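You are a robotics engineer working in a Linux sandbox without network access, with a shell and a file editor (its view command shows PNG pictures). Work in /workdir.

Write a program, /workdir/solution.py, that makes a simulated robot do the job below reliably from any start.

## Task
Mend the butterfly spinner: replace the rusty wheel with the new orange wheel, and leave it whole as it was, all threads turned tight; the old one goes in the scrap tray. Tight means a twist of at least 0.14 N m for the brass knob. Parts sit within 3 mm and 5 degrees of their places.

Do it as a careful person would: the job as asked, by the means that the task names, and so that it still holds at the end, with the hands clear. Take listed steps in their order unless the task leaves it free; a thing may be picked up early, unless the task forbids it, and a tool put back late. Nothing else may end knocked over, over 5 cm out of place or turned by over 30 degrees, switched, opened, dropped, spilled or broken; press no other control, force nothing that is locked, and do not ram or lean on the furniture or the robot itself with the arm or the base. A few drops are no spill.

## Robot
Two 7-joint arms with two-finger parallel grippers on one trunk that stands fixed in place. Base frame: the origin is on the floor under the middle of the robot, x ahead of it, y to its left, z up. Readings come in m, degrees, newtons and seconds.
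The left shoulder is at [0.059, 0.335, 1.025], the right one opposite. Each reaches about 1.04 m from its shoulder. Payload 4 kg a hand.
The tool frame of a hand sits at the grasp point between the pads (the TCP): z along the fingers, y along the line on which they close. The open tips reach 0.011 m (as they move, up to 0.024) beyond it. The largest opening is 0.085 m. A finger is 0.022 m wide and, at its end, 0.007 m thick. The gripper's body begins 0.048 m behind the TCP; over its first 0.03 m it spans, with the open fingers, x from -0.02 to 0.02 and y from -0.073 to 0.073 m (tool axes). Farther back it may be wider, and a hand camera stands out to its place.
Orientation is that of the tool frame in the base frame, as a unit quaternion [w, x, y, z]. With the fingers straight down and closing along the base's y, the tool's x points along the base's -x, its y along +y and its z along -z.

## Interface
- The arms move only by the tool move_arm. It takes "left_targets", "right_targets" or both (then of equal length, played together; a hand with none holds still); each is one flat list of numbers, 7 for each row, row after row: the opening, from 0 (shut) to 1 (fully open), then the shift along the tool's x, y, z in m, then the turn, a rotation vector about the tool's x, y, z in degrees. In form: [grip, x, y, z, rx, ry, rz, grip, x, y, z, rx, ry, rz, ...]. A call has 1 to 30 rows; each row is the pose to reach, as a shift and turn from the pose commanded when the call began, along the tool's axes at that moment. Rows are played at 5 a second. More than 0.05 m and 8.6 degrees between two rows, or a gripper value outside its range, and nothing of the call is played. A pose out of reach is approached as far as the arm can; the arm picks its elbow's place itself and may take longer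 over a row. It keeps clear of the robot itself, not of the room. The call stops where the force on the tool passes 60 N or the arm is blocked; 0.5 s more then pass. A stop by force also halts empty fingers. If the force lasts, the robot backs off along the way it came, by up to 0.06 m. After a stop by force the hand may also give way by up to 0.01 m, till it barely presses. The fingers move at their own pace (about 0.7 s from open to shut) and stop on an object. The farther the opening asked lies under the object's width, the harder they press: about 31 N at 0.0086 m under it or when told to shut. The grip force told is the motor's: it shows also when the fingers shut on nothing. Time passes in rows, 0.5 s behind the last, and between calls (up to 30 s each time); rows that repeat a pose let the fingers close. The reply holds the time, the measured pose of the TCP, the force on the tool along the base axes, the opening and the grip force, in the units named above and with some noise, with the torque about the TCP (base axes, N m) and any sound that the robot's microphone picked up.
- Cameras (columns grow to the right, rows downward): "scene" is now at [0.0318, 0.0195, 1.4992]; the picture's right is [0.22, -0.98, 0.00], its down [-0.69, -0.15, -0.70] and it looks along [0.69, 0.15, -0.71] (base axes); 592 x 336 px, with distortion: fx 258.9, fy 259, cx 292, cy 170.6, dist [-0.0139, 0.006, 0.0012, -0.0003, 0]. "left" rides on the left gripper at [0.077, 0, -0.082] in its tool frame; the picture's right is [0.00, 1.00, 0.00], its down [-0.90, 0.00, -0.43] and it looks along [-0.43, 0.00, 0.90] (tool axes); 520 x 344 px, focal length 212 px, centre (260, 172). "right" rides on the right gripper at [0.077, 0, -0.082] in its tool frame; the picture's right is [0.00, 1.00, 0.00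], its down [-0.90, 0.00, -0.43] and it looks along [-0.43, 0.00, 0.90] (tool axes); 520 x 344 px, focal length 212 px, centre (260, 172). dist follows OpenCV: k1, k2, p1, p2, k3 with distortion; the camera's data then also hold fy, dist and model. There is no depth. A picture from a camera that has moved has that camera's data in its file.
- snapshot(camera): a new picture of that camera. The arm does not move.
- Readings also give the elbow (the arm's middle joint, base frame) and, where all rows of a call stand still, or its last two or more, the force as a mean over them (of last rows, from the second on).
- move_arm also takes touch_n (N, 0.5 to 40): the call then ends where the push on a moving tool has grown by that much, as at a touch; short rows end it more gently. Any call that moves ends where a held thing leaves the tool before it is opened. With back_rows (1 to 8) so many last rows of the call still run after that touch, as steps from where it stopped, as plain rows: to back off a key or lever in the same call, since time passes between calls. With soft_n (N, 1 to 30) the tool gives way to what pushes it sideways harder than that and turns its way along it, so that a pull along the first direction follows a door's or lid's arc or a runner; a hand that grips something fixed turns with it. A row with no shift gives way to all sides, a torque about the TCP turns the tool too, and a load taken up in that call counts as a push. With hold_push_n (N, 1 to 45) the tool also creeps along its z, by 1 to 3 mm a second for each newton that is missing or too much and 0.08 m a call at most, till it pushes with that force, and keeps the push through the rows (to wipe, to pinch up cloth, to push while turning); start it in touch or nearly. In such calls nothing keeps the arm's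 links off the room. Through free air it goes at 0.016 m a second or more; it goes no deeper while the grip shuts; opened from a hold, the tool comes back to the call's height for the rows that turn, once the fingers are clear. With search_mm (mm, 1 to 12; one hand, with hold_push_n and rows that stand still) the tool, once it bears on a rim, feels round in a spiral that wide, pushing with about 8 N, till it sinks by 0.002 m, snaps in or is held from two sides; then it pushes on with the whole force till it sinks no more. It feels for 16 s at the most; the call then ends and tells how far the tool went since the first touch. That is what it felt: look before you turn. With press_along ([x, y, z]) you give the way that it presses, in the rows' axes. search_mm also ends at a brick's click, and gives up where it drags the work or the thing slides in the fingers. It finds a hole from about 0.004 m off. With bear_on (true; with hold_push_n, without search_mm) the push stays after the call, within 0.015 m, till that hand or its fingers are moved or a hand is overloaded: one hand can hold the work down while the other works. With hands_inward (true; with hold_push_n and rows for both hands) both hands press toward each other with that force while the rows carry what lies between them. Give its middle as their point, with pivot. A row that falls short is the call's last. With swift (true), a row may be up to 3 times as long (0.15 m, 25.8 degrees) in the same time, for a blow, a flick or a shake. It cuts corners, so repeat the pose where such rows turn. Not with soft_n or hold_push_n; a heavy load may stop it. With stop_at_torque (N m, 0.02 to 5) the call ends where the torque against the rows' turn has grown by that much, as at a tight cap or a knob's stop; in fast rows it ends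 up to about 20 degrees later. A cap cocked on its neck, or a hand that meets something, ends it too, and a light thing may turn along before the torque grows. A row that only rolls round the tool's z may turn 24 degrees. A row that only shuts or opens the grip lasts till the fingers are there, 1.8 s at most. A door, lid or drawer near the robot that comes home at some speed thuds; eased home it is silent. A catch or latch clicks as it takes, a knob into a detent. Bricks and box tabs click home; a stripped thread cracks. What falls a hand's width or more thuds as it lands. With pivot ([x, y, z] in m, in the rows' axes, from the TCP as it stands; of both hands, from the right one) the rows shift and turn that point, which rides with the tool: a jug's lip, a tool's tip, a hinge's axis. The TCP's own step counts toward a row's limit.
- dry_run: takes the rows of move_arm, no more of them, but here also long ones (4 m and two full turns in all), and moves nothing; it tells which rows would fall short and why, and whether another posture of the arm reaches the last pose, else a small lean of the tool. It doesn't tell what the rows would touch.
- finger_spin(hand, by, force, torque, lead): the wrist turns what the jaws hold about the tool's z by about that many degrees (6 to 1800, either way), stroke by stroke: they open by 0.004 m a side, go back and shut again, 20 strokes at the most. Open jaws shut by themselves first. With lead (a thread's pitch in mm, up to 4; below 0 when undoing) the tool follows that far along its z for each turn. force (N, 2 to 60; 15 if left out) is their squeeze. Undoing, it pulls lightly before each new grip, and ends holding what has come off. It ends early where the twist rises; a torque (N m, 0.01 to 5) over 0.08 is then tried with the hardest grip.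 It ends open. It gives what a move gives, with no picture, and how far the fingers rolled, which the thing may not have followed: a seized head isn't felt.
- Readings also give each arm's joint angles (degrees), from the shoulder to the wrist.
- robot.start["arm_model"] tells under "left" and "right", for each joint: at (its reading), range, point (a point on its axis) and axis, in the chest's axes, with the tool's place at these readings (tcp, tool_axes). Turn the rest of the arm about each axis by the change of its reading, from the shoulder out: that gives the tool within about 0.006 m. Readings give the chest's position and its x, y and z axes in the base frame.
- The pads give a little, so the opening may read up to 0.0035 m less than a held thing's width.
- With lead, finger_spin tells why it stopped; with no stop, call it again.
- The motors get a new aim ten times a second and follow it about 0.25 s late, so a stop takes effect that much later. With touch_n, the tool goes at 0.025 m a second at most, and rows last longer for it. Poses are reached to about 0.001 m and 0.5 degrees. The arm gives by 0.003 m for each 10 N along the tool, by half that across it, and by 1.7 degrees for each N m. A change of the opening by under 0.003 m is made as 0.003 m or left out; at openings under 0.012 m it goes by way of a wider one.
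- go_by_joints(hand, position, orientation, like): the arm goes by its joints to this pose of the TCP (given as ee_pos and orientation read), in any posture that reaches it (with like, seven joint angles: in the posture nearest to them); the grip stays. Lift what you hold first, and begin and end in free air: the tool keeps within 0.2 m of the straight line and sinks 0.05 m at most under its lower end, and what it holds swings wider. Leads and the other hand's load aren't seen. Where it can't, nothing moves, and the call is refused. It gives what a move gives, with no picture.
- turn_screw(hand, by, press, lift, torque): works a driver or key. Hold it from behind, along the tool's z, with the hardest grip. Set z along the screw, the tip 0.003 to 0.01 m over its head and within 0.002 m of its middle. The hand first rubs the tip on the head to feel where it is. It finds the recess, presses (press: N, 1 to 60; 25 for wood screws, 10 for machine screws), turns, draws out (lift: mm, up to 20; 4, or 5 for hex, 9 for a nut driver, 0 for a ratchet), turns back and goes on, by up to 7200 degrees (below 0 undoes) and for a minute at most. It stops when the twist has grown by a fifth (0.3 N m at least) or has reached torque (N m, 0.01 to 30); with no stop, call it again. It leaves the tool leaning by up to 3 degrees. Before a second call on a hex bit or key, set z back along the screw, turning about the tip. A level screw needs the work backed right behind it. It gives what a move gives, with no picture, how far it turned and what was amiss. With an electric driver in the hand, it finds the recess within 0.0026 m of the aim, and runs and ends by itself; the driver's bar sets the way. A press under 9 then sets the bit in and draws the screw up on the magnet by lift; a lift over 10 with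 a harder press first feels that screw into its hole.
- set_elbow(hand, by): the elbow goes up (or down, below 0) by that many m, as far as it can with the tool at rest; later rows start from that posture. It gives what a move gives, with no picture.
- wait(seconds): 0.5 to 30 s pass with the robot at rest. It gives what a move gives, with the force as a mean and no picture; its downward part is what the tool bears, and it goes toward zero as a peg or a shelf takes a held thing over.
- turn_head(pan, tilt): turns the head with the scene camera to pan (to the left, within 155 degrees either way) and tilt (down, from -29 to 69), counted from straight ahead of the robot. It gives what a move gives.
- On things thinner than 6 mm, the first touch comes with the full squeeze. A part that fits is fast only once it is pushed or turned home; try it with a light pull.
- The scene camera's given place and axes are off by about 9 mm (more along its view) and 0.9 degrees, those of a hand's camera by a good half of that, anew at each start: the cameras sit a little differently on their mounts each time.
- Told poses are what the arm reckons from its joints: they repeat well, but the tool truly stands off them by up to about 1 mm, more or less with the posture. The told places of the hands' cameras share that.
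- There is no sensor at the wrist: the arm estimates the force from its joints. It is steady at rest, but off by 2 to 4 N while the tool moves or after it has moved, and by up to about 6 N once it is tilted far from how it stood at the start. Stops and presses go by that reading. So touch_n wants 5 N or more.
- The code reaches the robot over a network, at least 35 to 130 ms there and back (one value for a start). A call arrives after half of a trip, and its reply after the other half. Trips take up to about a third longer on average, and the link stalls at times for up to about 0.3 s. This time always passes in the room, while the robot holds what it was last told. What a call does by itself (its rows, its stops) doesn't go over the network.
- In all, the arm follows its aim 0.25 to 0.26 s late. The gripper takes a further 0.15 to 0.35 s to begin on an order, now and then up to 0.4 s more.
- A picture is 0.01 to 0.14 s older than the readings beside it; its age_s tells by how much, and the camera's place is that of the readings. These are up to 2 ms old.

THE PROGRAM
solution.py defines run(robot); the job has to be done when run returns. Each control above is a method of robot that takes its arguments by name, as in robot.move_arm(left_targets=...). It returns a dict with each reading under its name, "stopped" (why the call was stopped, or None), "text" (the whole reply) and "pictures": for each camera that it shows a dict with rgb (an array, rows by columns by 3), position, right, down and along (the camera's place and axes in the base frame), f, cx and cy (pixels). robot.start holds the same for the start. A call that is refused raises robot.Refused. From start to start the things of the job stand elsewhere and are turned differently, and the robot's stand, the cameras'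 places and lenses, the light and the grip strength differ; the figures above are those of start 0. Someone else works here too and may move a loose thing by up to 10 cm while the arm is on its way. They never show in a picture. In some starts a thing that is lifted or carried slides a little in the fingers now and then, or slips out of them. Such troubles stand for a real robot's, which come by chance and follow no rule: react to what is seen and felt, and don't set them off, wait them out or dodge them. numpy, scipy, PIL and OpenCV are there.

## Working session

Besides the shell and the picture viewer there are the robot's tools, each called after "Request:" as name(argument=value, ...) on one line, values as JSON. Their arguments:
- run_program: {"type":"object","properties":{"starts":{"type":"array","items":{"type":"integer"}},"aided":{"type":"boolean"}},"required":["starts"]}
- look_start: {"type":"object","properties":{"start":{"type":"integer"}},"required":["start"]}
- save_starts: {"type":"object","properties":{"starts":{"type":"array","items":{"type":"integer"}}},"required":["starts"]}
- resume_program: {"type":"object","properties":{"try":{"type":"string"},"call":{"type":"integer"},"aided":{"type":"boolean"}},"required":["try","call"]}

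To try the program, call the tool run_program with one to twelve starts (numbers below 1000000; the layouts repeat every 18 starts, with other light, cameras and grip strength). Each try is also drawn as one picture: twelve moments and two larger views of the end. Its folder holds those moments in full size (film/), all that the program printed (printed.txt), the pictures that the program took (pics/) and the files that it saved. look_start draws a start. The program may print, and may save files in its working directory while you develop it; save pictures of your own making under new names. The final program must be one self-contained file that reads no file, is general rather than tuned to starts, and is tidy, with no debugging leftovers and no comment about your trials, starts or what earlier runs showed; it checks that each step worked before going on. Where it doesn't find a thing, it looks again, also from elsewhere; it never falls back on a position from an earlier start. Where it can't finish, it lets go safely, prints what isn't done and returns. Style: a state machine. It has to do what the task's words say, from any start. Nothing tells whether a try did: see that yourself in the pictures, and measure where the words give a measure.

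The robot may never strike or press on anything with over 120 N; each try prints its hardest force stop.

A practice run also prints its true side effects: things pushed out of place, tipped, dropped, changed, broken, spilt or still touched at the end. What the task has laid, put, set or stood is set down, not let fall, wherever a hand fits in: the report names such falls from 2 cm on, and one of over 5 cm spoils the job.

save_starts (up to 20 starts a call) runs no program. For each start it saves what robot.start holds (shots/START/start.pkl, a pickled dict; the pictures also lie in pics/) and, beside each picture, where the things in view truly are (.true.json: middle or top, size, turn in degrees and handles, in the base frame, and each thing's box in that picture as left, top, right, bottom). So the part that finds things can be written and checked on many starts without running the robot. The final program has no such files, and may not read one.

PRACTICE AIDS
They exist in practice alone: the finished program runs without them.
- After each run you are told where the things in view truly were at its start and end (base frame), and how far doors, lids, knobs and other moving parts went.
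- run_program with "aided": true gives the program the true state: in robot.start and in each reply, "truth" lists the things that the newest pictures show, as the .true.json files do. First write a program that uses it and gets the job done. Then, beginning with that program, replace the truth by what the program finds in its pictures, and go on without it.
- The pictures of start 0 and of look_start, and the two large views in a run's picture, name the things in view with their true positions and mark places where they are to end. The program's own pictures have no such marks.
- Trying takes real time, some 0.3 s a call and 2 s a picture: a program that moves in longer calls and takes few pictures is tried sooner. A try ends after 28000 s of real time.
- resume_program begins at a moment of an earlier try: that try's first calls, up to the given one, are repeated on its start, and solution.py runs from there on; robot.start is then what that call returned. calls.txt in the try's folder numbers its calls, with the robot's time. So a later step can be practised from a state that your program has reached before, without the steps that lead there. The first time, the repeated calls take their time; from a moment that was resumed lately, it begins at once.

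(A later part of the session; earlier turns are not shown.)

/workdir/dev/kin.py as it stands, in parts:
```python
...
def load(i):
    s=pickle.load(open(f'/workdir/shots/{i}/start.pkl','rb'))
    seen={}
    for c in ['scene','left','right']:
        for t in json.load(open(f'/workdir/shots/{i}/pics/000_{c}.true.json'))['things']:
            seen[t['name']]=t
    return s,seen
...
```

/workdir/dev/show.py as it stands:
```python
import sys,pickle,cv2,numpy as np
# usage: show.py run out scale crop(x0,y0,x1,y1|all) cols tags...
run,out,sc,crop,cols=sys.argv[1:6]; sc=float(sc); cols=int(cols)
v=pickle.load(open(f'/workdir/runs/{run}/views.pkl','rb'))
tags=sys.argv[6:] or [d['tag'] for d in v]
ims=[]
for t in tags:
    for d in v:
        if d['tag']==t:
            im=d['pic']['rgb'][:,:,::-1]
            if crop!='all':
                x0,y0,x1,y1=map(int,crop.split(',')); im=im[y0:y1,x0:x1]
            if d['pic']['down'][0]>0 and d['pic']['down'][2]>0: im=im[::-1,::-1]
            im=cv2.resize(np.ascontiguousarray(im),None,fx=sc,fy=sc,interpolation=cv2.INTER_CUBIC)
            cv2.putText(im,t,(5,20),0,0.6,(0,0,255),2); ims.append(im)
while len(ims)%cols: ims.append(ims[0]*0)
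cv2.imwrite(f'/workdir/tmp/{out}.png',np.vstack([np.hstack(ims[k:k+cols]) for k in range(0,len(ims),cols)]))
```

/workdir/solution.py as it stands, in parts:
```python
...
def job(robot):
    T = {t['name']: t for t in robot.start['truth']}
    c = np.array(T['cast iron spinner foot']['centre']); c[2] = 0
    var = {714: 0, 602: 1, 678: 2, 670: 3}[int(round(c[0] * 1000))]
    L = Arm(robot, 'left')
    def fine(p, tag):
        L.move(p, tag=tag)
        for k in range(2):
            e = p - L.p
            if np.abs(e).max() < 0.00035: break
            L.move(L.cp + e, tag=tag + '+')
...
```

```bash
cd /workdir; sed -e 's/ j \[[^]]*\]//' -e 's/cast iron spinner //' runs/009_start48/log.txt | grep -v '> .* foot \[' | cut -c1-230 | sed -n '5,400p' | grep -v "^ *[0-9.]* \(up\|back\|open\|shut\)  " | cut -c1-200
```

```text
  16.8 turn0        p [0.7138, 0.0787, 0.9005] e [-0.2, -0.3, -2.8] [-0.2, 0.3, 0.0] F [-2.8, -0.9, -7.4] Tz 0.14 w 0.0267 37.8  
         > turn0 brass knob [0.714, 0.079, 0.893] -171.0 0 [0.876, 0.91]
  29.7 turn1        p [0.7139, 0.0776, 0.9013] e [-0.1, -1.4, -2.7] [-0.2, 0.1, 0.0] F [-1.1, -1.8, -6.1] Tz 0.07 w 0.0267 37.7  
  43.5 turn2        p [0.7138, 0.0777, 0.9022] e [-0.2, -1.3, -2.6] [-0.2, 0.1, 0.3] F [-3.1, -1.6, -7.6] Tz -0.04 w 0.0267 37.5  
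  56.5 turn3        p [0.7144, 0.077, 0.9027] e [0.4, -2.0, -2.8] [-0.3, 0.0, 0.2] F [-2.3, -2.7, -7.0] Tz 0.01 w 0.0272 38.2  
         > turn3 brass knob [0.714, 0.079, 0.895] -81.0 0 [0.878, 0.912]
  69.8 turn4        p [0.714, 0.0773, 0.9032] e [0.0, -1.7, -3.1] [-0.2, 0.1, 0.0] F [-2.2, -1.9, -8.2] Tz -0.04 w 0.0267 38.3  
  83.3 turn5        p [0.7144, 0.0771, 0.9052] e [0.4, -1.9, -1.8] [-0.4, 0.1, 0.0] F [0.2, -2.8, -3.2] Tz -0.02 w 0.0272 38.0  
  96.1 turn6        p [0.7138, 0.078, 0.9048] e [-0.2, -1.0, -3.0] [-0.1, 0.1, 0.0] F [-2.5, -0.6, -8.1] Tz -0.03 w 0.0272 37.5  
 109.4 turn7        p [0.7142, 0.0778, 0.9059] e [0.2, -1.2, -2.6] [-0.2, 0.1, -0.1] F [-1.6, -2.0, -6.0] Tz -0.12 w 0.0272 38.2  
 123.3 turn8        p [0.7143, 0.0788, 0.9083] e [0.3, -0.2, -1.0] [-0.3, 0.0, 0.2] F [-1.2, -0.8, -2.1] Tz 0.09 w 0.0272 38.2  
         > free brass knob [0.714, 0.08, 0.901] -171.0 0 [0.884, 0.918]
 126.6 lift         p [0.7138, 0.0795, 0.9169] e [-0.2, 0.5, -0.4] [0.2, -0.0, 0.1] F [-0.3, 0.2, -0.7] Tz 0.08 w 0.0272 38.5  
         > knob_held brass knob [0.715, 0.08, 0.91] 55.0 0 [0.893, 0.927]
 130.3 knob_over    p [0.5997, 0.4788, 0.7665] e [-0.3, -0.2, -1.4] [0.1, 0.0, -0.1] F [-1.1, 0.4, -1.4] Tz 0.07 w 0.0272 38.0  
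 131.8 knob_touch   p [0.6002, 0.4787, 0.7643] e [0.2, -0.3, 4.4] [0.2, -0.1, -0.1] F [-0.4, 0.6, -1.2] Tz 0.16 w 0.0272 38.2 stopped in row 3 (left hand): the force on the tool changed by as much as 
         > knob_parked brass knob [0.601, 0.48, 0.757] 85.0 0 [0.74, 0.774]
 137.2 red_above    p [0.7079, 0.0831, 0.919] e [0.7, 2.7, 1.2] [-0.3, 0.1, 0.1] F [-0.3, 1.2, -1.1] Tz -0.07 w 0.0385 0.1  
         > red_above red bead [0.714, 0.079, 0.867] -74.0 0 [0.86, 0.874]
 139.1 red_down     p [0.708, 0.0819, 0.8895] e [0.8, 1.5, 1.7] [-0.3, 0.1, 0.1] F [-0.3, -0.8, -0.3] Tz 0.22 w 0.0385 0.0  
         > red_grip red bead [0.714, 0.079, 0.867] -75.0 0 [0.86, 0.874]
 142.0 lift         p [0.7087, 0.082, 0.9205] e [1.1, 2.1, 1.7] [-0.2, 0.1, 0.1] F [1.5, 0.1, -1.2] Tz 0.07 w 0.0215 38.0  
         > red_lift red bead [0.716, 0.081, 0.898] -74.0 0 [0.891, 0.905]
 142.9 short        p [0.6788, 0.0871, 0.9211] e [0.6, 1.3, 2.3] [-0.4, 0.0, 0.1] F [0.3, -1.1, 0.8] Tz 0.17 w 0.0215 37.4  
         > red_short red bead [0.686, 0.086, 0.899] -74.0 0 [0.892, 0.906]
 143.8 off0.001     p [0.7094, 0.0809, 0.9205] e [0.8, 1.2, 1.7] [-0.3, 0.3, 0.1] F [0.5, 0.0, -1.2] Tz -0.01 w 0.0215 37.7  
 144.7 off0.001+    p [0.7089, 0.0799, 0.9189] e [1.1, 1.4, 1.8] [-0.2, 0.1, 0.1] F [-0.5, 1.2, -0.5] Tz -0.08 w 0.0215 37.6  
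         > red_off0.001 red bead [0.716, 0.079, 0.896] -74.0 0 [0.889, 0.903]
 146.2 probe        p [0.7081, 0.0792, 0.9035] e [0.3, 0.7, 4.4] [-0.4, 0.0, 0.1] F [-0.3, 1.0, 2.6] Tz 0.14 w 0.0215 38.1  
         > red_probe0.001 red bead [0.715, 0.078, 0.881] -75.0 2 [0.873, 0.889]
 149.4 off0.0016    p [0.7101, 0.081, 0.9204] e [0.9, 1.4, 1.6] [-0.3, 0.1, 0.1] F [-0.4, -0.9, -0.3] Tz 0.2 w 0.0215 38.2  
 150.2 off0.0016+   p [0.7087, 0.0788, 0.9185] e [0.5, 0.6, 1.3] [-0.2, 0.1, 0.1] F [0.8, -0.5, 0.6] Tz 0.14 w 0.0215 37.8  
 151.1 off0.0016+   p [0.71, 0.0799, 0.9185] e [1.3, 0.9, 1.0] [-0.3, 0.1, 0.1] F [0.1, -0.5, 0.4] Tz 0.11 w 0.0215 37.5  
         > red_off0.0016 red bead [0.717, 0.079, 0.896] -75.0 2 [0.888, 0.904]
 152.6 probe        p [0.7095, 0.0799, 0.9111] e [0.8, 0.9, 11.6] [-0.3, 0.3, 0.1] F [-1.7, 0.5, 0.5] Tz 0.04 w 0.0215 38.2 stopped in row 4 (left hand): the force on the tool changed by as much as wa
         > red_probe0.0016 red bead [0.716, 0.079, 0.889] -76.0 5 [0.881, 0.897]
 157.2 over         p [0.5732, 0.5583, 0.7727] e [0.1, 0.5, 0.9] [-0.1, -0.2, 0.2] F [0.1, 0.1, -1.6] Tz 0.29 w 0.0215 38.0  
         > red_over red bead [0.579, 0.56, 0.75] -55.0 5 [0.741, 0.758]
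 158.5 touch        p [0.5735, 0.5585, 0.771] e [0.4, 0.7, 7.2] [-0.1, -0.1, 0.2] F [-0.2, -0.4, 0.0] Tz 0.3 w 0.0215 38.0 stopped in row 3 (left hand): the force on the tool changed by as much as was
         > red_parked red bead [0.579, 0.56, 0.747] -56.0 0 [0.74, 0.754]
 163.7 blue_above   p [0.7059, 0.079, 0.9235] e [-1.3, -1.4, -1.8] [0.6, 0.1, 0.3] F [0.3, 0.6, 0.4] Tz 0.06 w 0.0385 0.1  
         > blue_above blue wheel [0.729, 0.074, 0.85] -14.0 0 [0.836, 0.864]
 165.0 blue_down    p [0.7057, 0.0802, 0.8699] e [-1.5, -0.2, -1.4] [0.3, -0.0, 0.2] F [1.3, 1.3, 0.6] Tz 0.15 w 0.038 0.1  
         > blue_grip blue wheel [0.728, 0.073, 0.85] -14.0 0 [0.836, 0.864]
 167.5 lift         p [0.7039, 0.0782, 0.921] e [-1.4, -1.2, -1.6] [0.3, 0.1, -0.1] F [-0.6, 1.0, -1.4] Tz -0.07 w 0.0232 37.3  
         > blue_lift blue wheel [0.727, 0.072, 0.902] -14.0 0 [0.887, 0.916]
 168.6 short        p [0.6742, 0.0843, 0.9212] e [-1.7, -1.0, -1.4] [0.3, -0.0, 0.0] F [-0.3, 0.2, -0.5] Tz 0.12 w 0.0232 37.9  
         > blue_short blue wheel [0.698, 0.078, 0.902] -14.0 0 [0.888, 0.916]
 169.5 off0.001     p [0.7054, 0.0786, 0.9211] e [-0.9, -0.6, -1.5] [0.3, 0.1, 0.0] F [0.5, 1.3, -1.4] Tz 0.0 w 0.0232 37.8  
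 170.3 off0.001+    p [0.7062, 0.0785, 0.9229] e [-1.0, -1.3, -1.2] [0.3, -0.0, 0.0] F [0.3, 0.3, -1.3] Tz 0.07 w 0.0232 37.6  
 171.2 off0.001+    p [0.7062, 0.0798, 0.9217] e [-1.0, -0.7, -2.1] [0.3, -0.0, -0.1] F [-0.8, 0.4, -0.8] Tz 0.07 w 0.0232 37.7  
         > blue_off0.001 blue wheel [0.729, 0.074, 0.902] -14.0 0 [0.888, 0.916]
 172.7 probe        p [0.7055, 0.0795, 0.9041] e [-1.7, -1.0, -1.7] [0.3, -0.0, -0.1] F [-0.1, 1.1, -0.5] Tz 0.01 w 0.0232 37.7  
         > blue_probe0.001 blue wheel [0.729, 0.074, 0.885] -14.0 0 [0.87, 0.899]
 174.4 off0.0016    p [0.7055, 0.0775, 0.9213] e [-1.4, -1.6, -1.3] [0.3, -0.0, 0.0] F [0.6, -0.6, -1.2] Tz 0.15 w 0.0232 37.7  
 175.2 off0.0016+   p [0.7064, 0.0798, 0.9219] e [-1.8, -0.9, -2.0] [0.3, -0.0, 0.0] F [0.6, 0.3, -1.6] Tz 0.11 w 0.0232 37.8  
 176.0 off0.0016+   p [0.7073, 0.0789, 0.923] e [-1.4, -1.1, -1.6] [0.3, -0.0, 0.0] F [-0.6, -0.1, -2.7] Tz 0.18 w 0.0232 37.9  
         > blue_off0.0016 blue wheel [0.731, 0.073, 0.903] -14.0 0 [0.889, 0.917]
 177.6 probe        p [0.7073, 0.0791, 0.9162] e [-1.4, -0.9, 9.6] [0.3, -0.0, 0.0] F [-1.3, -0.3, -1.2] Tz 0.21 w 0.0232 38.0 stopped in row 4 (left hand): the force on the tool changed by as much as
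         > blue_probe0.0016 blue wheel [0.731, 0.073, 0.897] -14.0 0 [0.882, 0.911]
 179.3 centre       p [0.7049, 0.0795, 0.9224] e [-0.4, 0.1, -0.2] [0.0, 0.0, 0.0] F [-0.9, 0.6, -1.9] Tz 0.12 w 0.0232 37.9  
 180.1 centre+      p [0.7049, 0.0795, 0.9225] e [-0.8, 0.2, -0.3] [0.0, 0.0, 0.0] F [-0.7, 0.7, -1.7] Tz 0.11 w 0.0232 38.0  
 180.9 centre+      p [0.706, 0.0794, 0.9221] e [-0.1, 0.2, -0.8] [0.0, 0.0, 0.0] F [-1.0, 0.3, -0.6] Tz 0.18 w 0.0232 38.3  
 184.0 seat         p [0.7056, 0.0793, 0.8696] e [-0.5, 0.1, 2.7] [0.1, -0.1, 0.0] F [-1.4, 2.7, 3.0] Tz 0.15 w 0.0232 37.7  
         > blue_back blue wheel [0.728, 0.073, 0.85] -15.0 0 [0.836, 0.864]
 189.5 to red       p [0.5747, 0.5574, 0.8019] e [1.6, -0.4, -0.9] [-0.1, -0.1, -0.3] F [-1.0, -0.5, -1.2] Tz 0.24 w 0.038 0.0  
         > red_again red bead [0.579, 0.56, 0.747] -56.0 0 [0.74, 0.754]
 190.7 down         p [0.5731, 0.558, 0.7665] e [1.0, -0.8, -1.3] [-0.1, 0.0, -0.3] F [-0.7, -0.4, -0.4] Tz 0.17 w 0.038 0.1  
 195.5 carry        p [0.708, 0.0799, 0.9159] e [0.8, -0.5, -0.9] [-0.1, -0.2, -0.1] F [-1.2, -0.4, -0.3] Tz 0.24 w 0.0215 38.2  
         > red_hover red bead [0.715, 0.078, 0.897] -77.0 0 [0.89, 0.904]
 196.4 aim          p [0.7073, 0.081, 0.9161] e [0.3, 0.1, 0.2] [-0.1, -0.1, -0.1] F [-1.4, 0.2, 0.1] Tz 0.14 w 0.0215 37.8  
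 198.4 seat         p [0.7067, 0.08, 0.886] e [-0.3, -0.9, 2.1] [-0.2, -0.3, -0.1] F [0.7, -1.3, 2.4] Tz 0.21 w 0.0215 37.7  
         > red_back new orange wheel [0.606, 0.286, 0.756] 94.0 0 [0.74, 0.773]
         > red_back blue wheel [0.728, 0.073, 0.85] -15.0 0 [0.836, 0.864]
         > red_back red bead [0.714, 0.079, 0.867] -79.0 0 [0.86, 0.874]
         > red_back rusty wheel [0.717, 0.062, 0.807] -74.0 0 [0.792, 0.822]
 203.2 to knob      p [0.5937, 0.4778, 0.8168] e [0.6, 0.0, -1.0] [-0.0, 0.0, -0.1] F [-0.3, -0.7, 0.2] Tz 0.32 w 0.0445 0.1  
         > knob_again brass knob [0.601, 0.48, 0.757] 85.0 0 [0.74, 0.774]
 205.8 down         p [0.6012, 0.4797, 0.7639] e [0.2, -0.3, -1.1] [-0.4, 0.1, -0.0] F [-0.4, -0.1, 0.4] Tz -0.02 w 0.0445 0.0  
 210.5 carry        p [0.6837, 0.0789, 0.9151] e [-0.3, -0.1, -0.9] [0.2, 0.1, -0.1] F [-0.8, -0.5, -1.4] Tz 0.05 w 0.0272 38.0  
         > knob_short brass knob [0.683, 0.079, 0.908] 54.0 0 [0.891, 0.925]
 211.7 hover        p [0.7138, 0.0784, 0.9136] e [-0.2, -0.6, 0.5] [0.1, -0.0, -0.1] F [-1.7, 0.4, -0.9] Tz 0.03 w 0.0272 37.3  
 214.8 wind         p [0.7137, 0.0786, 0.9129] e [-0.3, -0.4, -0.2] [0.0, -0.2, -0.2] F [-2.5, 0.3, -1.8] Tz 0.12 w 0.0272 37.9  
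         > knob_hover brass knob [0.714, 0.078, 0.906] -171.0 0 [0.889, 0.923]
 215.7 off0.003     p [0.7159, 0.0785, 0.9126] e [-0.7, -0.5, -0.3] [-0.1, -0.1, -0.4] F [-1.9, 0.9, -1.0] Tz 0.09 w 0.0272 37.7  
 216.5 off0.003+    p [0.7171, 0.0799, 0.9129] e [-0.3, 0.4, -0.3] [-0.1, -0.1, -0.4] F [-1.3, 1.4, -2.4] Tz 0.09 w 0.0272 37.7  
 217.3 off0.003+    p [0.7169, 0.0785, 0.9127] e [-0.0, -0.1, -0.5] [0.0, -0.2, -0.4] F [-0.3, 0.6, -2.2] Tz 0.07 w 0.0272 37.2  
 218.8 probe        p [0.7168, 0.0783, 0.9081] e [-0.1, -0.3, 5.9] [-0.1, -0.1, -0.4] F [-1.2, -0.8, 0.4] Tz 0.1 w 0.0272 37.6 stopped in row 3 (left hand): the force on the tool changed by as much as
         > knob_probe0.003 brass knob [0.718, 0.078, 0.901] -171.0 0 [0.884, 0.918]
    knob bottom 0.884
 220.5 off0.002     p [0.7155, 0.0793, 0.9123] e [-0.2, 0.1, -0.6] [0.0, 0.0, 0.0] F [-0.7, -0.2, -1.4] Tz 0.12 w 0.0272 37.5  
 221.3 off0.002+    p [0.7154, 0.0793, 0.9136] e [-0.4, 0.2, 0.1] [0.0, 0.0, 0.0] F [-1.5, 0.7, -1.8] Tz 0.04 w 0.0272 37.9  
 222.1 off0.002+    p [0.7161, 0.0791, 0.9115] e [0.0, 0.1, -1.3] [0.1, 0.1, 0.0] F [-1.7, 0.0, -1.5] Tz 0.08 w 0.0272 37.4  
 223.5 probe        p [0.7158, 0.0785, 0.9077] e [-0.3, -0.5, 5.9] [0.0, 0.0, 0.0] F [-0.4, 0.9, 0.1] Tz 0.1 w 0.0272 38.2 stopped in row 3 (left hand): the force on the tool changed by as much as was
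         > knob_probe0.002 brass knob [0.717, 0.078, 0.901] -171.0 0 [0.884, 0.918]
    knob bottom 0.8835999999999999
 225.2 off0.001     p [0.7152, 0.0801, 0.9124] e [0.5, 0.7, -0.5] [0.0, 0.0, 0.0] F [-0.1, 0.4, -1.3] Tz -0.06 w 0.0272 37.7  
 226.1 off0.001+    p [0.7143, 0.0789, 0.9133] e [0.1, 0.2, -0.1] [0.1, -0.1, 0.0] F [-0.5, 0.8, -1.2] Tz -0.01 w 0.0272 38.2  
 226.9 off0.001+    p [0.7143, 0.079, 0.9131] e [-0.2, -0.2, 0.1] [0.1, -0.1, 0.0] F [-0.4, 0.7, -1.3] Tz -0.02 w 0.0272 37.8  
 228.3 probe        p [0.7147, 0.0797, 0.9074] e [0.2, 0.5, 5.4] [0.1, 0.1, 0.0] F [-1.1, 0.9, -0.9] Tz 0.06 w 0.0272 38.4 stopped in row 3 (left hand): the force on the tool changed by as much as was
         > knob_probe0.001 brass knob [0.715, 0.079, 0.901] -171.0 0 [0.884, 0.918]
    knob bottom 0.8833
 230.2 off0         p [0.7138, 0.0796, 0.9132] e [0.1, 0.0, 0.3] [0.0, -0.2, -0.0] F [-1.6, 1.0, -1.7] Tz 0.02 w 0.0272 37.8  
 231.4 probe        p [0.7134, 0.0789, 0.9044] e [-0.3, -0.7, 2.5] [-0.1, -0.1, -0.0] F [-3.0, -0.8, 2.9] Tz 0.16 w 0.0272 37.6  
         > knob_probe0 brass knob [0.714, 0.079, 0.898] -171.0 0 [0.881, 0.915]
    knob bottom 0.8803
 232.4 centre       p [0.7134, 0.0789, 0.9044] e [-0.6, -1.4, 2.5] [-0.1, -0.1, -0.0] F [-0.5, -2.2, 2.4] Tz 0.16 w 0.0272 38.2  
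 239.6 screw0       p [0.7132, 0.0779, 0.9041] e [-0.8, -2.4, 4.0] [-0.3, -0.1, 0.3] F [-3.2, -0.7, 5.9] Tz 0.15 w 0.0272 38.1  
         > screw0 brass knob [0.714, 0.079, 0.897] -81.0 0 [0.88, 0.914]
 240.5 pull         p [0.7132, 0.0779, 0.9041] e [-0.8, -2.4, 0.5] [-0.3, -0.1, 0.3] F [-2.3, -1.3, 0.7] Tz 0.17 w 0.0272 37.5  
 241.3 unpull       p [0.7132, 0.0779, 0.9041] e [-0.8, -2.4, 3.0] [-0.2, 0.1, 0.3] F [-2.3, -1.5, 3.4] Tz 0.14 w 0.0272 38.3  
 250.5 screw1       p [0.7141, 0.0802, 0.9013] e [0.1, -0.1, 0.9] [-0.2, -0.2, -124.5] F [-1.2, -0.6, -1.2] Tz 0.02 w 0.0272 37.7 stopped in row 3 (left hand): the torque grew by the amount asked; the
         > screw1 brass knob [0.714, 0.079, 0.897] -116.0 0 [0.88, 0.914]
 275.0 fspin0.2     p [0.7135, 0.0776, 0.9008] e [0.0, 0.0, 0.0] [0.0, 0.0, 0.0] F [-0.9, 1.4, -0.5] Tz 0.01 w 0.0413 0.1  ['fingers rolled: 300.0', 'strokes: 3']
         > fspin brass knob [0.714, 0.079, 0.896] -55.0 0 [0.879, 0.913]
 306.3 fspin0.3     p [0.7134, 0.0787, 0.9001] e [0.0, 0.0, 0.0] [0.0, 0.0, 0.0] F [-0.9, 0.6, -0.5] Tz -0.03 w 0.0413 0.0  ['fingers rolled: 300.0', 'strokes: 3']
         > fspin brass knob [0.714, 0.079, 0.895] 5.0 0 [0.878, 0.912]
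 309.4 step0        p [0.7134, 0.0787, 0.9001] e [0.0, 0.0, 0.0] [-0.0, -0.1, 0.2] F [-1.1, -0.5, -0.3] Tz -0.02 w 0.0272 37.2  
         > step brass knob [0.714, 0.079, 0.895] 2.0 0 [0.878, 0.912]
 310.6 step1        p [0.7134, 0.0787, 0.9001] e [0.0, 0.0, 0.0] [0.0, -0.1, 0.2] F [0.5, -0.8, 0.3] Tz -0.04 w 0.0272 37.7  
         > step brass knob [0.714, 0.079, 0.895] -1.0 0 [0.878, 0.912]
 311.7 step2        p [0.7134, 0.0787, 0.9001] e [0.0, 0.0, 0.0] [0.0, -0.1, 0.1] F [-0.9, -0.7, -0.7] Tz -0.12 w 0.0272 37.9  
         > step brass knob [0.714, 0.079, 0.895] -4.0 0 [0.878, 0.912]
 312.8 step3        p [0.7135, 0.0787, 0.9001] e [0.1, 0.0, 0.0] [0.0, -0.1, 0.3] F [-1.5, -0.6, -1.7] Tz -0.03 w 0.0272 37.7  
         > step brass knob [0.714, 0.079, 0.895] -7.0 0 [0.878, 0.912]
 314.0 step4        p [0.7134, 0.0788, 0.9] e [0.0, 0.1, -0.1] [-0.1, -0.2, 0.2] F [0.3, -1.0, -0.8] Tz 0.01 w 0.0272 37.5  
         > step brass knob [0.714, 0.079, 0.895] -10.0 0 [0.878, 0.912]
 315.1 step5        p [0.7135, 0.0788, 0.9] e [0.1, 0.1, -0.1] [-0.2, -0.1, 0.0] F [0.0, -0.1, -0.4] Tz 0.04 w 0.0272 38.0  
         > step brass knob [0.714, 0.079, 0.895] -13.0 0 [0.878, 0.912]
 316.2 step6        p [0.7135, 0.0788, 0.9] e [0.1, 0.1, -0.1] [-0.0, -0.1, 0.3] F [-0.8, 0.5, 0.5] Tz 0.08 w 0.0272 38.0  
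         > step brass knob [0.714, 0.079, 0.895] -16.0 0 [0.878, 0.912]
 317.4 step7        p [0.7135, 0.0788, 0.9] e [0.1, 0.1, -0.1] [0.0, -0.1, 0.2] F [-0.3, 0.0, -0.8] Tz 0.05 w 0.0272 37.9  
         > step brass knob [0.714, 0.079, 0.895] -19.0 0 [0.878, 0.912]
 318.5 step8        p [0.7135, 0.0788, 0.9] e [0.1, 0.1, -0.1] [-0.1, -0.3, 0.1] F [-1.2, 0.3, -1.0] Tz 0.08 w 0.0272 37.6  
         > step brass knob [0.714, 0.079, 0.895] -22.0 0 [0.878, 0.912]
 319.6 step9        p [0.7136, 0.0789, 0.9] e [0.2, 0.2, -0.1] [-0.1, -0.1, 0.2] F [-0.8, 0.5, -1.5] Tz 0.05 w 0.0272 37.9  
         > step brass knob [0.714, 0.079, 0.895] -24.0 0 [0.878, 0.912]
 320.8 step10       p [0.7136, 0.0789, 0.9] e [0.2, 0.2, -0.1] [-0.1, -0.3, -0.0] F [-0.5, -0.8, -0.1] Tz 0.08 w 0.0272 37.7  
         > step brass knob [0.714, 0.079, 0.895] -28.0 0 [0.878, 0.912]
 321.9 step11       p [0.7136, 0.0788, 0.9] e [0.2, 0.1, -0.1] [0.0, -0.2, 0.4] F [-1.2, 0.8, -1.7] Tz 0.07 w 0.0272 38.1  
         > step brass knob [0.714, 0.079, 0.895] -30.0 0 [0.878, 0.912]
 323.1 step12       p [0.7137, 0.0788, 0.9] e [0.3, 0.1, -0.1] [0.0, -0.2, 0.2] F [-0.3, -1.4, -0.4] Tz 0.05 w 0.0272 37.7  
         > step brass knob [0.714, 0.079, 0.895] -34.0 0 [0.878, 0.912]
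 324.2 step13       p [0.7138, 0.0789, 0.9] e [0.4, 0.2, -0.1] [-0.1, -0.0, 0.1] F [-6.0, 2.6, 0.8] Tz 0.06 w 0.0272 38.5  
         > step brass knob [0.714, 0.079, 0.895] -37.0 0 [0.878, 0.912]
         > end brass knob [0.714, 0.079, 0.895] -37.0 0 [0.878, 0.912]
```

```bash
cd /workdir; for s in 43 47 50; do echo == $s; sed -e 's/ j \[[^]]*\]//' -e 's/cast iron spinner //' runs/009_start$s/log.txt | grep -v '> .* foot \[' | grep -E "probe|_off|knob bottom|screw|fspin|pull|> (red|blue)_(grip|lift|hover|back)|step1[0-9]|step0" | grep -v "> step" | sed -e 's/the force on the tool changed.*//' -e 's/ e \[[^]]*\] \[[^]]*\]//' | cut -c1-190; done
```

```text
== 43
         > red_grip red bead [0.602, 0.015, 0.867] -83.0 0 [0.86, 0.874]
         > red_lift red bead [0.601, 0.015, 0.896] -83.0 0 [0.889, 0.903]
         > red_off0.001 red bead [0.601, 0.016, 0.896] -83.0 0 [0.889, 0.903]
 130.9 probe        p [0.5953, 0.018, 0.8982] F [0.7, 1.3, 0.7] Tz 0.12 w 0.0216 30.9  
         > red_probe0.001 red bead [0.602, 0.015, 0.878] -83.0 0 [0.871, 0.885]
         > red_off0.0016 red bead [0.6, 0.015, 0.896] -83.0 0 [0.889, 0.903]
 135.8 probe        p [0.5949, 0.0183, 0.8988] F [1.9, 1.1, 1.6] Tz -0.1 w 0.0216 30.3  
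         > red_probe0.0016 red bead [0.601, 0.015, 0.878] -83.0 1 [0.871, 0.886]
         > red_off0.0022 red bead [0.599, 0.016, 0.896] -83.0 1 [0.889, 0.903]
 140.8 probe        p [0.5945, 0.0183, 0.9019] F [0.6, 1.6, 2.4] Tz 0.16 w 0.0216 30.7  
         > red_probe0.0022 red bead [0.601, 0.016, 0.881] -84.0 2 [0.874, 0.889]
         > red_off0.003 red bead [0.598, 0.016, 0.895] -84.0 1 [0.888, 0.903]
 145.8 probe        p [0.593, 0.0186, 0.9101] F [0.2, 0.1, -0.1] Tz -0.09 w 0.0216 30.6 stopped in row 4 (left hand): 
         > red_probe0.003 red bead [0.6, 0.016, 0.889] -84.0 2 [0.882, 0.897]
         > blue_grip blue wheel [0.615, 0.009, 0.85] -22.0 0 [0.836, 0.864]
         > blue_lift blue wheel [0.616, 0.009, 0.903] -22.0 0 [0.889, 0.917]
         > blue_off0.001 blue wheel [0.615, 0.009, 0.903] -22.0 0 [0.889, 0.917]
 168.9 probe        p [0.5956, 0.0177, 0.9066] F [-0.2, -2.8, -2.8] Tz 0.37 w 0.0227 31.0  
         > blue_probe0.001 blue wheel [0.615, 0.009, 0.885] -22.0 0 [0.871, 0.9]
         > blue_off0.0016 blue wheel [0.615, 0.009, 0.903] -22.0 0 [0.889, 0.917]
 173.9 probe        p [0.5954, 0.0181, 0.9094] F [3.1, -2.2, 3.0] Tz 0.09 w 0.0227 30.9  
         > blue_probe0.0016 blue wheel [0.615, 0.009, 0.888] -22.0 1 [0.873, 0.903]
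         > blue_off0.0022 blue wheel [0.613, 0.01, 0.903] -22.0 1 [0.888, 0.918]
 179.2 probe        p [0.5942, 0.0182, 0.9105] F [0.6, 2.0, 0.1] Tz -0.21 w 0.0227 30.9 stopped in row 4 (left hand): 
         > blue_probe0.0022 blue wheel [0.614, 0.009, 0.889] -22.0 1 [0.874, 0.904]
         > blue_back blue wheel [0.616, 0.009, 0.85] -20.0 0 [0.836, 0.864]
         > red_hover red bead [0.6, 0.015, 0.897] -86.0 1 [0.89, 0.904]
         > red_back new orange wheel [0.757, 0.238, 0.756] 122.0 0 [0.74, 0.773]
         > red_back blue wheel [0.616, 0.009, 0.85] -20.0 0 [0.836, 0.864]
         > red_back red bead [0.602, 0.015, 0.867] -86.0 0 [0.86, 0.874]
         > red_back rusty wheel [0.602, -0.002, 0.807] -83.0 0 [0.792, 0.822]
 217.8 probe        p [0.599, 0.0168, 0.9087] F [-0.2, 0.3, 0.9] Tz 0.04 w 0.0272 30.8 stopped in row 3 (left hand): 
         > knob_probe0.003 brass knob [0.599, 0.017, 0.901] -179.0 0 [0.884, 0.918]
    knob bottom 0.8839999999999999
 222.6 probe        p [0.6001, 0.0161, 0.9086] F [-1.8, -0.4, 1.3] Tz 0.02 w 0.0272 31.0 stopped in row 3 (left hand): 
         > knob_probe0.002 brass knob [0.6, 0.016, 0.901] -179.0 0 [0.884, 0.918]
    knob bottom 0.8838999999999999
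 227.4 probe        p [0.6004, 0.0159, 0.9083] F [0.5, -0.1, 2.3] Tz -0.14 w 0.0272 30.9 stopped in row 3 (left hand): 
         > knob_probe0.001 brass knob [0.6, 0.016, 0.901] -179.0 0 [0.884, 0.918]
    knob bottom 0.8835999999999999
 232.3 probe        p [0.6021, 0.0151, 0.9056] F [1.4, 0.5, 1.9] Tz -0.02 w 0.0272 30.7 stopped in row 3 (left hand): 
         > knob_probe0 brass knob [0.602, 0.015, 0.898] -179.0 0 [0.881, 0.915]
    knob bottom 0.8808999999999999
 238.4 screw0       p [0.6025, 0.0158, 0.9045] F [6.8, -1.6, 2.7] Tz -0.01 w 0.0272 30.2  
         > screw0 brass knob [0.602, 0.015, 0.897] -90.0 0 [0.88, 0.914]
 239.4 pull         p [0.6026, 0.0158, 0.9045] F [8.1, -3.1, -2.5] Tz -0.02 w 0.0272 30.7  
 240.2 unpull       p [0.6026, 0.0158, 0.9045] F [6.8, -1.8, 2.4] Tz -0.03 w 0.0272 30.0  
 248.1 screw1       p [0.6023, 0.017, 0.9046] F [0.0, -2.2, -0.3] Tz -0.13 w 0.0272 30.9 stopped in row 4 (left hand): the torque grew by the amount asked; the commanded pose is now the meas
         > screw1 brass knob [0.602, 0.015, 0.897] -115.0 0 [0.88, 0.914]
 271.8 fspin0.16    p [0.6023, 0.0162, 0.9044] F [1.2, -0.5, 1.9] Tz 0.11 w 0.0416 0.1  ['fingers rolled: 300.0', 'strokes: 3']
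         > fspin brass knob [0.602, 0.015, 0.896] -53.0 0 [0.879, 0.913]
 303.8 fspin0.25    p [0.602, 0.0155, 0.9035] F [0.9, -1.8, -0.2] Tz -0.15 w 0.0416 0.0  ['fingers rolled: 300.0', 'strokes: 4']
         > fspin brass knob [0.602, 0.015, 0.896] 9.0 0 [0.879, 0.913]
 306.7 step0        p [0.602, 0.0155, 0.9036] F [-0.6, -1.7, 0.9] Tz -0.18 w 0.0272 30.7  
 318.4 step10       p [0.602, 0.0154, 0.9035] F [0.4, -0.5, 1.9] Tz -0.03 w 0.0272 30.7  
 319.6 step11       p [0.602, 0.0154, 0.9035] F [0.6, 0.4, 1.4] Tz -0.22 w 0.0272 31.5  
 320.7 step12       p [0.602, 0.0154, 0.9035] F [1.7, 0.3, 1.2] Tz -0.07 w 0.0272 30.7  
 321.9 step13       p [0.602, 0.0154, 0.9035] F [0.2, 0.6, 0.1] Tz -0.08 w 0.0272 30.6  
== 47
         > red_grip red bead [0.678, 0.15, 0.867] -128.0 0 [0.86, 0.874]
         > red_lift red bead [0.678, 0.149, 0.897] -128.0 0 [0.89, 0.904]
         > red_off0.001 red bead [0.678, 0.15, 0.896] -128.0 0 [0.889, 0.903]
 131.1 probe        p [0.6719, 0.1505, 0.8998] F [0.2, -2.5, -1.2] Tz 0.14 w 0.0221 33.6  
         > red_probe0.001 red bead [0.678, 0.15, 0.879] -128.0 0 [0.872, 0.886]
         > red_off0.0016 red bead [0.678, 0.151, 0.896] -128.0 0 [0.889, 0.904]
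 136.2 probe        p [0.6722, 0.1515, 0.9031] F [1.0, 1.0, 5.4] Tz 0.06 w 0.0221 33.8  
         > red_probe0.0016 red bead [0.679, 0.151, 0.882] -128.0 0 [0.875, 0.889]
         > red_off0.0022 red bead [0.679, 0.152, 0.897] -128.0 0 [0.89, 0.904]
 141.0 probe        p [0.6715, 0.1519, 0.9029] F [0.9, -1.3, 0.2] Tz 0.15 w 0.0221 34.0 stopped in row 4 (left hand): 
         > red_probe0.0022 red bead [0.678, 0.151, 0.882] -128.0 0 [0.875, 0.889]
         > blue_grip blue wheel [0.682, 0.135, 0.85] -70.0 0 [0.836, 0.864]
         > blue_lift blue wheel [0.68, 0.135, 0.906] -71.0 2 [0.888, 0.923]
         > blue_off0.001 blue wheel [0.682, 0.136, 0.904] -71.0 2 [0.886, 0.921]
 161.3 probe        p [0.6681, 0.1511, 0.909] F [0.7, -3.5, -0.9] Tz 0.07 w 0.0235 33.5  
         > blue_probe0.001 blue wheel [0.681, 0.135, 0.886] -71.0 2 [0.869, 0.903]
         > blue_off0.0016 blue wheel [0.682, 0.136, 0.903] -71.0 2 [0.886, 0.92]
 165.9 probe        p [0.6694, 0.1519, 0.9119] F [1.2, -1.3, 4.2] Tz 0.04 w 0.0231 33.4  
         > blue_probe0.0016 blue wheel [0.682, 0.136, 0.889] -73.0 0 [0.874, 0.904]
         > blue_off0.0022 blue wheel [0.681, 0.137, 0.903] -76.0 1 [0.887, 0.918]
 170.3 probe        p [0.6688, 0.1522, 0.9118] F [0.8, -3.0, -0.7] Tz 0.19 w 0.0231 33.5 stopped in row 4 (left hand): 
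         > blue_probe0.0022 blue wheel [0.681, 0.136, 0.889] -76.0 1 [0.874, 0.904]
         > blue_back blue wheel [0.679, 0.134, 0.85] -79.0 0 [0.836, 0.864]
         > red_hover red bead [0.678, 0.151, 0.895] -127.0 0 [0.888, 0.902]
         > red_back new orange wheel [0.847, 0.491, 0.756] 140.0 0 [0.74, 0.773]
         > red_back blue wheel [0.679, 0.134, 0.85] -79.0 0 [0.836, 0.864]
         > red_back red bead [0.678, 0.149, 0.867] -127.0 0 [0.86, 0.874]
         > red_back rusty wheel [0.666, 0.137, 0.807] -128.0 0 [0.792, 0.822]
 209.3 probe        p [0.678, 0.1528, 0.9097] F [0.2, 0.3, 0.9] Tz 0.11 w 0.0269 33.9 stopped in row 3 (left hand): 
         > knob_probe0.003 brass knob [0.678, 0.153, 0.901] 22.0 0 [0.884, 0.918]
    knob bottom 0.8838999999999999
 212.1 probe        p [0.6785, 0.1516, 0.9095] F [0.6, 0.7, 0.1] Tz 0.05 w 0.0269 33.6 stopped in row 3 (left hand): 
         > knob_probe0.002 brass knob [0.679, 0.151, 0.901] 22.0 0 [0.884, 0.918]
    knob bottom 0.8836999999999999
 216.6 probe        p [0.6784, 0.1515, 0.9096] F [0.4, 0.6, 0.5] Tz -0.02 w 0.0269 33.5 stopped in row 3 (left hand): 
         > knob_probe0.001 brass knob [0.679, 0.152, 0.901] 22.0 0 [0.884, 0.918]
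    knob bottom 0.8837999999999999
 220.9 probe        p [0.6778, 0.1495, 0.9066] F [1.0, 0.8, 0.8] Tz 0.01 w 0.0269 33.7 stopped in row 3 (left hand): 
         > knob_probe0 brass knob [0.678, 0.149, 0.898] 22.0 0 [0.881, 0.915]
    knob bottom 0.8807999999999999
 228.8 screw0       p [0.6781, 0.1493, 0.9058] F [3.3, 1.9, 2.5] Tz 0.1 w 0.0269 34.1  
         > screw0 brass knob [0.678, 0.149, 0.897] 112.0 0 [0.88, 0.914]
 229.6 pull         p [0.6781, 0.1492, 0.9058] F [4.7, 1.3, -4.5] Tz 0.06 w 0.0269 33.6  
 230.4 unpull       p [0.6782, 0.1492, 0.9058] F [0.5, 1.6, -0.4] Tz 0.05 w 0.0269 33.5  
 238.8 screw1       p [0.6775, 0.1502, 0.9055] F [-0.7, 1.0, -0.9] Tz 0.14 w 0.0269 34.3 stopped in row 5 (left hand): the torque grew by the amount asked; the commanded pose is now the meas
         > screw1 brass knob [0.678, 0.149, 0.897] 44.0 0 [0.88, 0.914]
 244.2 step0        p [0.6783, 0.1495, 0.9062] F [4.5, -1.1, -0.2] Tz 0.07 w 0.0279 33.7  
 254.2 step10       p [0.6783, 0.1495, 0.9061] F [1.3, -1.7, 0.0] Tz 0.04 w 0.0279 33.5  
 255.2 step11       p [0.6783, 0.1495, 0.9061] F [1.7, -2.0, -0.2] Tz -0.17 w 0.0279 33.4  
 256.2 step12       p [0.6784, 0.1495, 0.9061] F [0.7, -2.4, -0.9] Tz 0.09 w 0.0279 33.8  
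 257.2 step13       p [0.6783, 0.1495, 0.9061] F [4.3, -1.5, -0.1] Tz -0.09 w 0.0279 33.5  
== 50
         > red_grip red bead [0.67, 0.21, 0.867] -47.0 0 [0.86, 0.874]
         > red_lift red bead [0.668, 0.209, 0.895] -47.0 0 [0.888, 0.903]
         > red_off0.001 red bead [0.67, 0.209, 0.896] -47.0 0 [0.889, 0.903]
 118.6 probe        p [0.6617, 0.2097, 0.8976] F [0.7, 2.3, 0.9] Tz -0.18 w 0.0216 39.6  
         > red_probe0.001 red bead [0.67, 0.21, 0.878] -47.0 0 [0.871, 0.885]
         > red_off0.0016 red bead [0.67, 0.208, 0.896] -47.0 0 [0.889, 0.904]
 123.0 probe        p [0.6618, 0.2085, 0.9015] F [0.1, 2.4, 0.8] Tz -0.1 w 0.0216 40.0 stopped in row 4 (left hand): 
         > red_probe0.0016 red bead [0.67, 0.208, 0.882] -46.0 0 [0.875, 0.889]
         > blue_grip blue wheel [0.685, 0.212, 0.85] 13.0 0 [0.836, 0.864]
         > blue_lift blue wheel [0.685, 0.213, 0.905] 13.0 0 [0.891, 0.919]
         > blue_off0.001 blue wheel [0.686, 0.211, 0.903] 13.0 0 [0.889, 0.918]
 144.0 probe        p [0.6626, 0.2099, 0.907] F [-0.8, 3.2, -1.0] Tz -0.15 w 0.0239 39.9  
         > blue_probe0.001 blue wheel [0.685, 0.212, 0.884] 12.0 1 [0.869, 0.899]
         > blue_off0.0016 blue wheel [0.684, 0.21, 0.902] 12.0 1 [0.887, 0.917]
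 149.2 probe        p [0.663, 0.2087, 0.9116] F [-0.6, 2.0, 1.9] Tz -0.11 w 0.0239 39.4 stopped in row 4 (left hand): 
         > blue_probe0.0016 blue wheel [0.685, 0.21, 0.889] 12.0 1 [0.874, 0.904]
         > blue_back blue wheel [0.685, 0.212, 0.85] 14.0 0 [0.836, 0.864]
         > red_hover red bead [0.669, 0.211, 0.896] -46.0 0 [0.889, 0.903]
         > red_back new orange wheel [0.734, 0.563, 0.756] -56.0 0 [0.74, 0.773]
         > red_back blue wheel [0.685, 0.212, 0.85] 14.0 0 [0.836, 0.864]
         > red_back red bead [0.669, 0.21, 0.867] -31.0 0 [0.86, 0.874]
         > red_back rusty wheel [0.68, 0.196, 0.807] -47.0 0 [0.792, 0.822]
 190.1 probe        p [0.6705, 0.2067, 0.9095] F [-0.5, 0.1, 0.6] Tz 0.11 w 0.0271 39.8 stopped in row 3 (left hand): 
         > knob_probe0.003 brass knob [0.67, 0.207, 0.901] -41.0 1 [0.884, 0.918]
    knob bottom 0.8837999999999999
 194.6 probe        p [0.67, 0.2069, 0.9095] F [-1.3, 0.8, 1.1] Tz 0.0 w 0.0271 39.3 stopped in row 3 (left hand): 
         > knob_probe0.002 brass knob [0.67, 0.207, 0.901] -41.0 1 [0.884, 0.918]
    knob bottom 0.8837999999999999
 198.2 probe        p [0.6696, 0.21, 0.9063] F [0.7, 3.0, 4.5] Tz 0.03 w 0.0271 39.8  
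         > knob_probe0.001 brass knob [0.67, 0.21, 0.898] -41.0 0 [0.881, 0.915]
    knob bottom 0.8805999999999999
 204.8 screw0       p [0.6696, 0.2098, 0.9051] F [-4.8, 1.5, 6.4] Tz 0.02 w 0.0271 39.8  
         > screw0 brass knob [0.67, 0.21, 0.897] 49.0 0 [0.88, 0.914]
 205.7 pull         p [0.6697, 0.2098, 0.9051] F [-3.6, 1.5, 1.2] Tz 0.02 w 0.0271 39.4  
 206.5 unpull       p [0.6697, 0.2098, 0.9051] F [-4.9, 2.2, 5.6] Tz 0.01 w 0.0271 39.4  
 219.7 screw1       p [0.6705, 0.2101, 0.9016] F [-3.5, 3.4, 0.9] Tz -0.02 w 0.0271 40.0  
         > screw1 brass knob [0.67, 0.21, 0.897] 139.0 0 [0.879, 0.914]
 227.2 screw2       p [0.6702, 0.2082, 0.9016] F [1.2, 1.3, 0.3] Tz -0.13 w 0.0269 39.8 stopped in row 4 (left hand): the torque grew by the amount asked; the commanded pose is now the measu
         > screw2 brass knob [0.67, 0.21, 0.896] 110.0 0 [0.879, 0.913]
 231.9 step0        p [0.6691, 0.2092, 0.9017] F [-0.8, 2.5, 0.5] Tz 0.07 w 0.0276 39.9  
 242.5 step10       p [0.6689, 0.2095, 0.9016] F [-1.9, 3.7, 2.3] Tz -0.03 w 0.0276 39.8  
 243.6 step11       p [0.6689, 0.2096, 0.9016] F [-1.5, 3.3, 1.3] Tz 0.0 w 0.0276 39.8  
 244.6 step12       p [0.6689, 0.2096, 0.9016] F [-2.2, 5.2, 0.9] Tz -0.01 w 0.0276 39.7  
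 245.7 step13       p [0.6689, 0.2097, 0.9016] F [-2.2, 4.5, 0.9] Tz -0.07 w 0.0276 40.1  
```

```bash
cd /workdir; python3 - <<'E'
import pickle
v=pickle.load(open('runs/009_start43/views.pkl','rb'))
print([d['tag'] for d in v]); print(v[1]['truth']['brass knob'])
E
python3 dev/show.py 009_start43 a 1 all 3 red_above red_grip red_lift red_short blue_above blue_grip blue_lift blue_short knob_hover
```

```text
['over', 'knob_tilt', 'knob_vert', 'turn0', 'turn3', 'free', 'knob_held', 'knob_over', 'knob_parked', 'red_above', 'red_grip', 'red_lift', 'red_short', 'red_off0.001', 'red_probe0.001', 'red_off0.0016', 'red_probe0.0016', 'red_off0.0022', 'red_probe0.0022', 'red_off0.003', 'red_probe0.003', 'red_over', 'red_parked', 'blue_above', 'blue_grip', 'blue_lift', 'blue_short', 'blue_off0.001', 'blue_probe0.001', 'blue_off0.0016', 'blue_probe0.0016', 'blue_off0.0022', 'blue_probe0.0022', 'blue_back', 'red_again', 'red_hover', 'red_back', 'knob_again', 'knob_grip2', 'knob_short', 'knob_hover', 'knob_probe0.003', 'knob_probe0.002', 'knob_probe0.001', 'knob_probe0', 'screw0', 'screw1', 'fspin', 'fspin', 'step', 'step', 'step', 'step', 'step', 'step', 'step', 'step', 'step', 'step', 'step', 'step', 'step', 'step', 'end']
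{'name': 'brass knob', 'centre': [0.602, 0.015, 0.892], 'size': [0.028, 0.028, 0.034], 'yaw': -83.0, 'tilt': 0, 'foot_top_z': [0.875, 0.909]}
```

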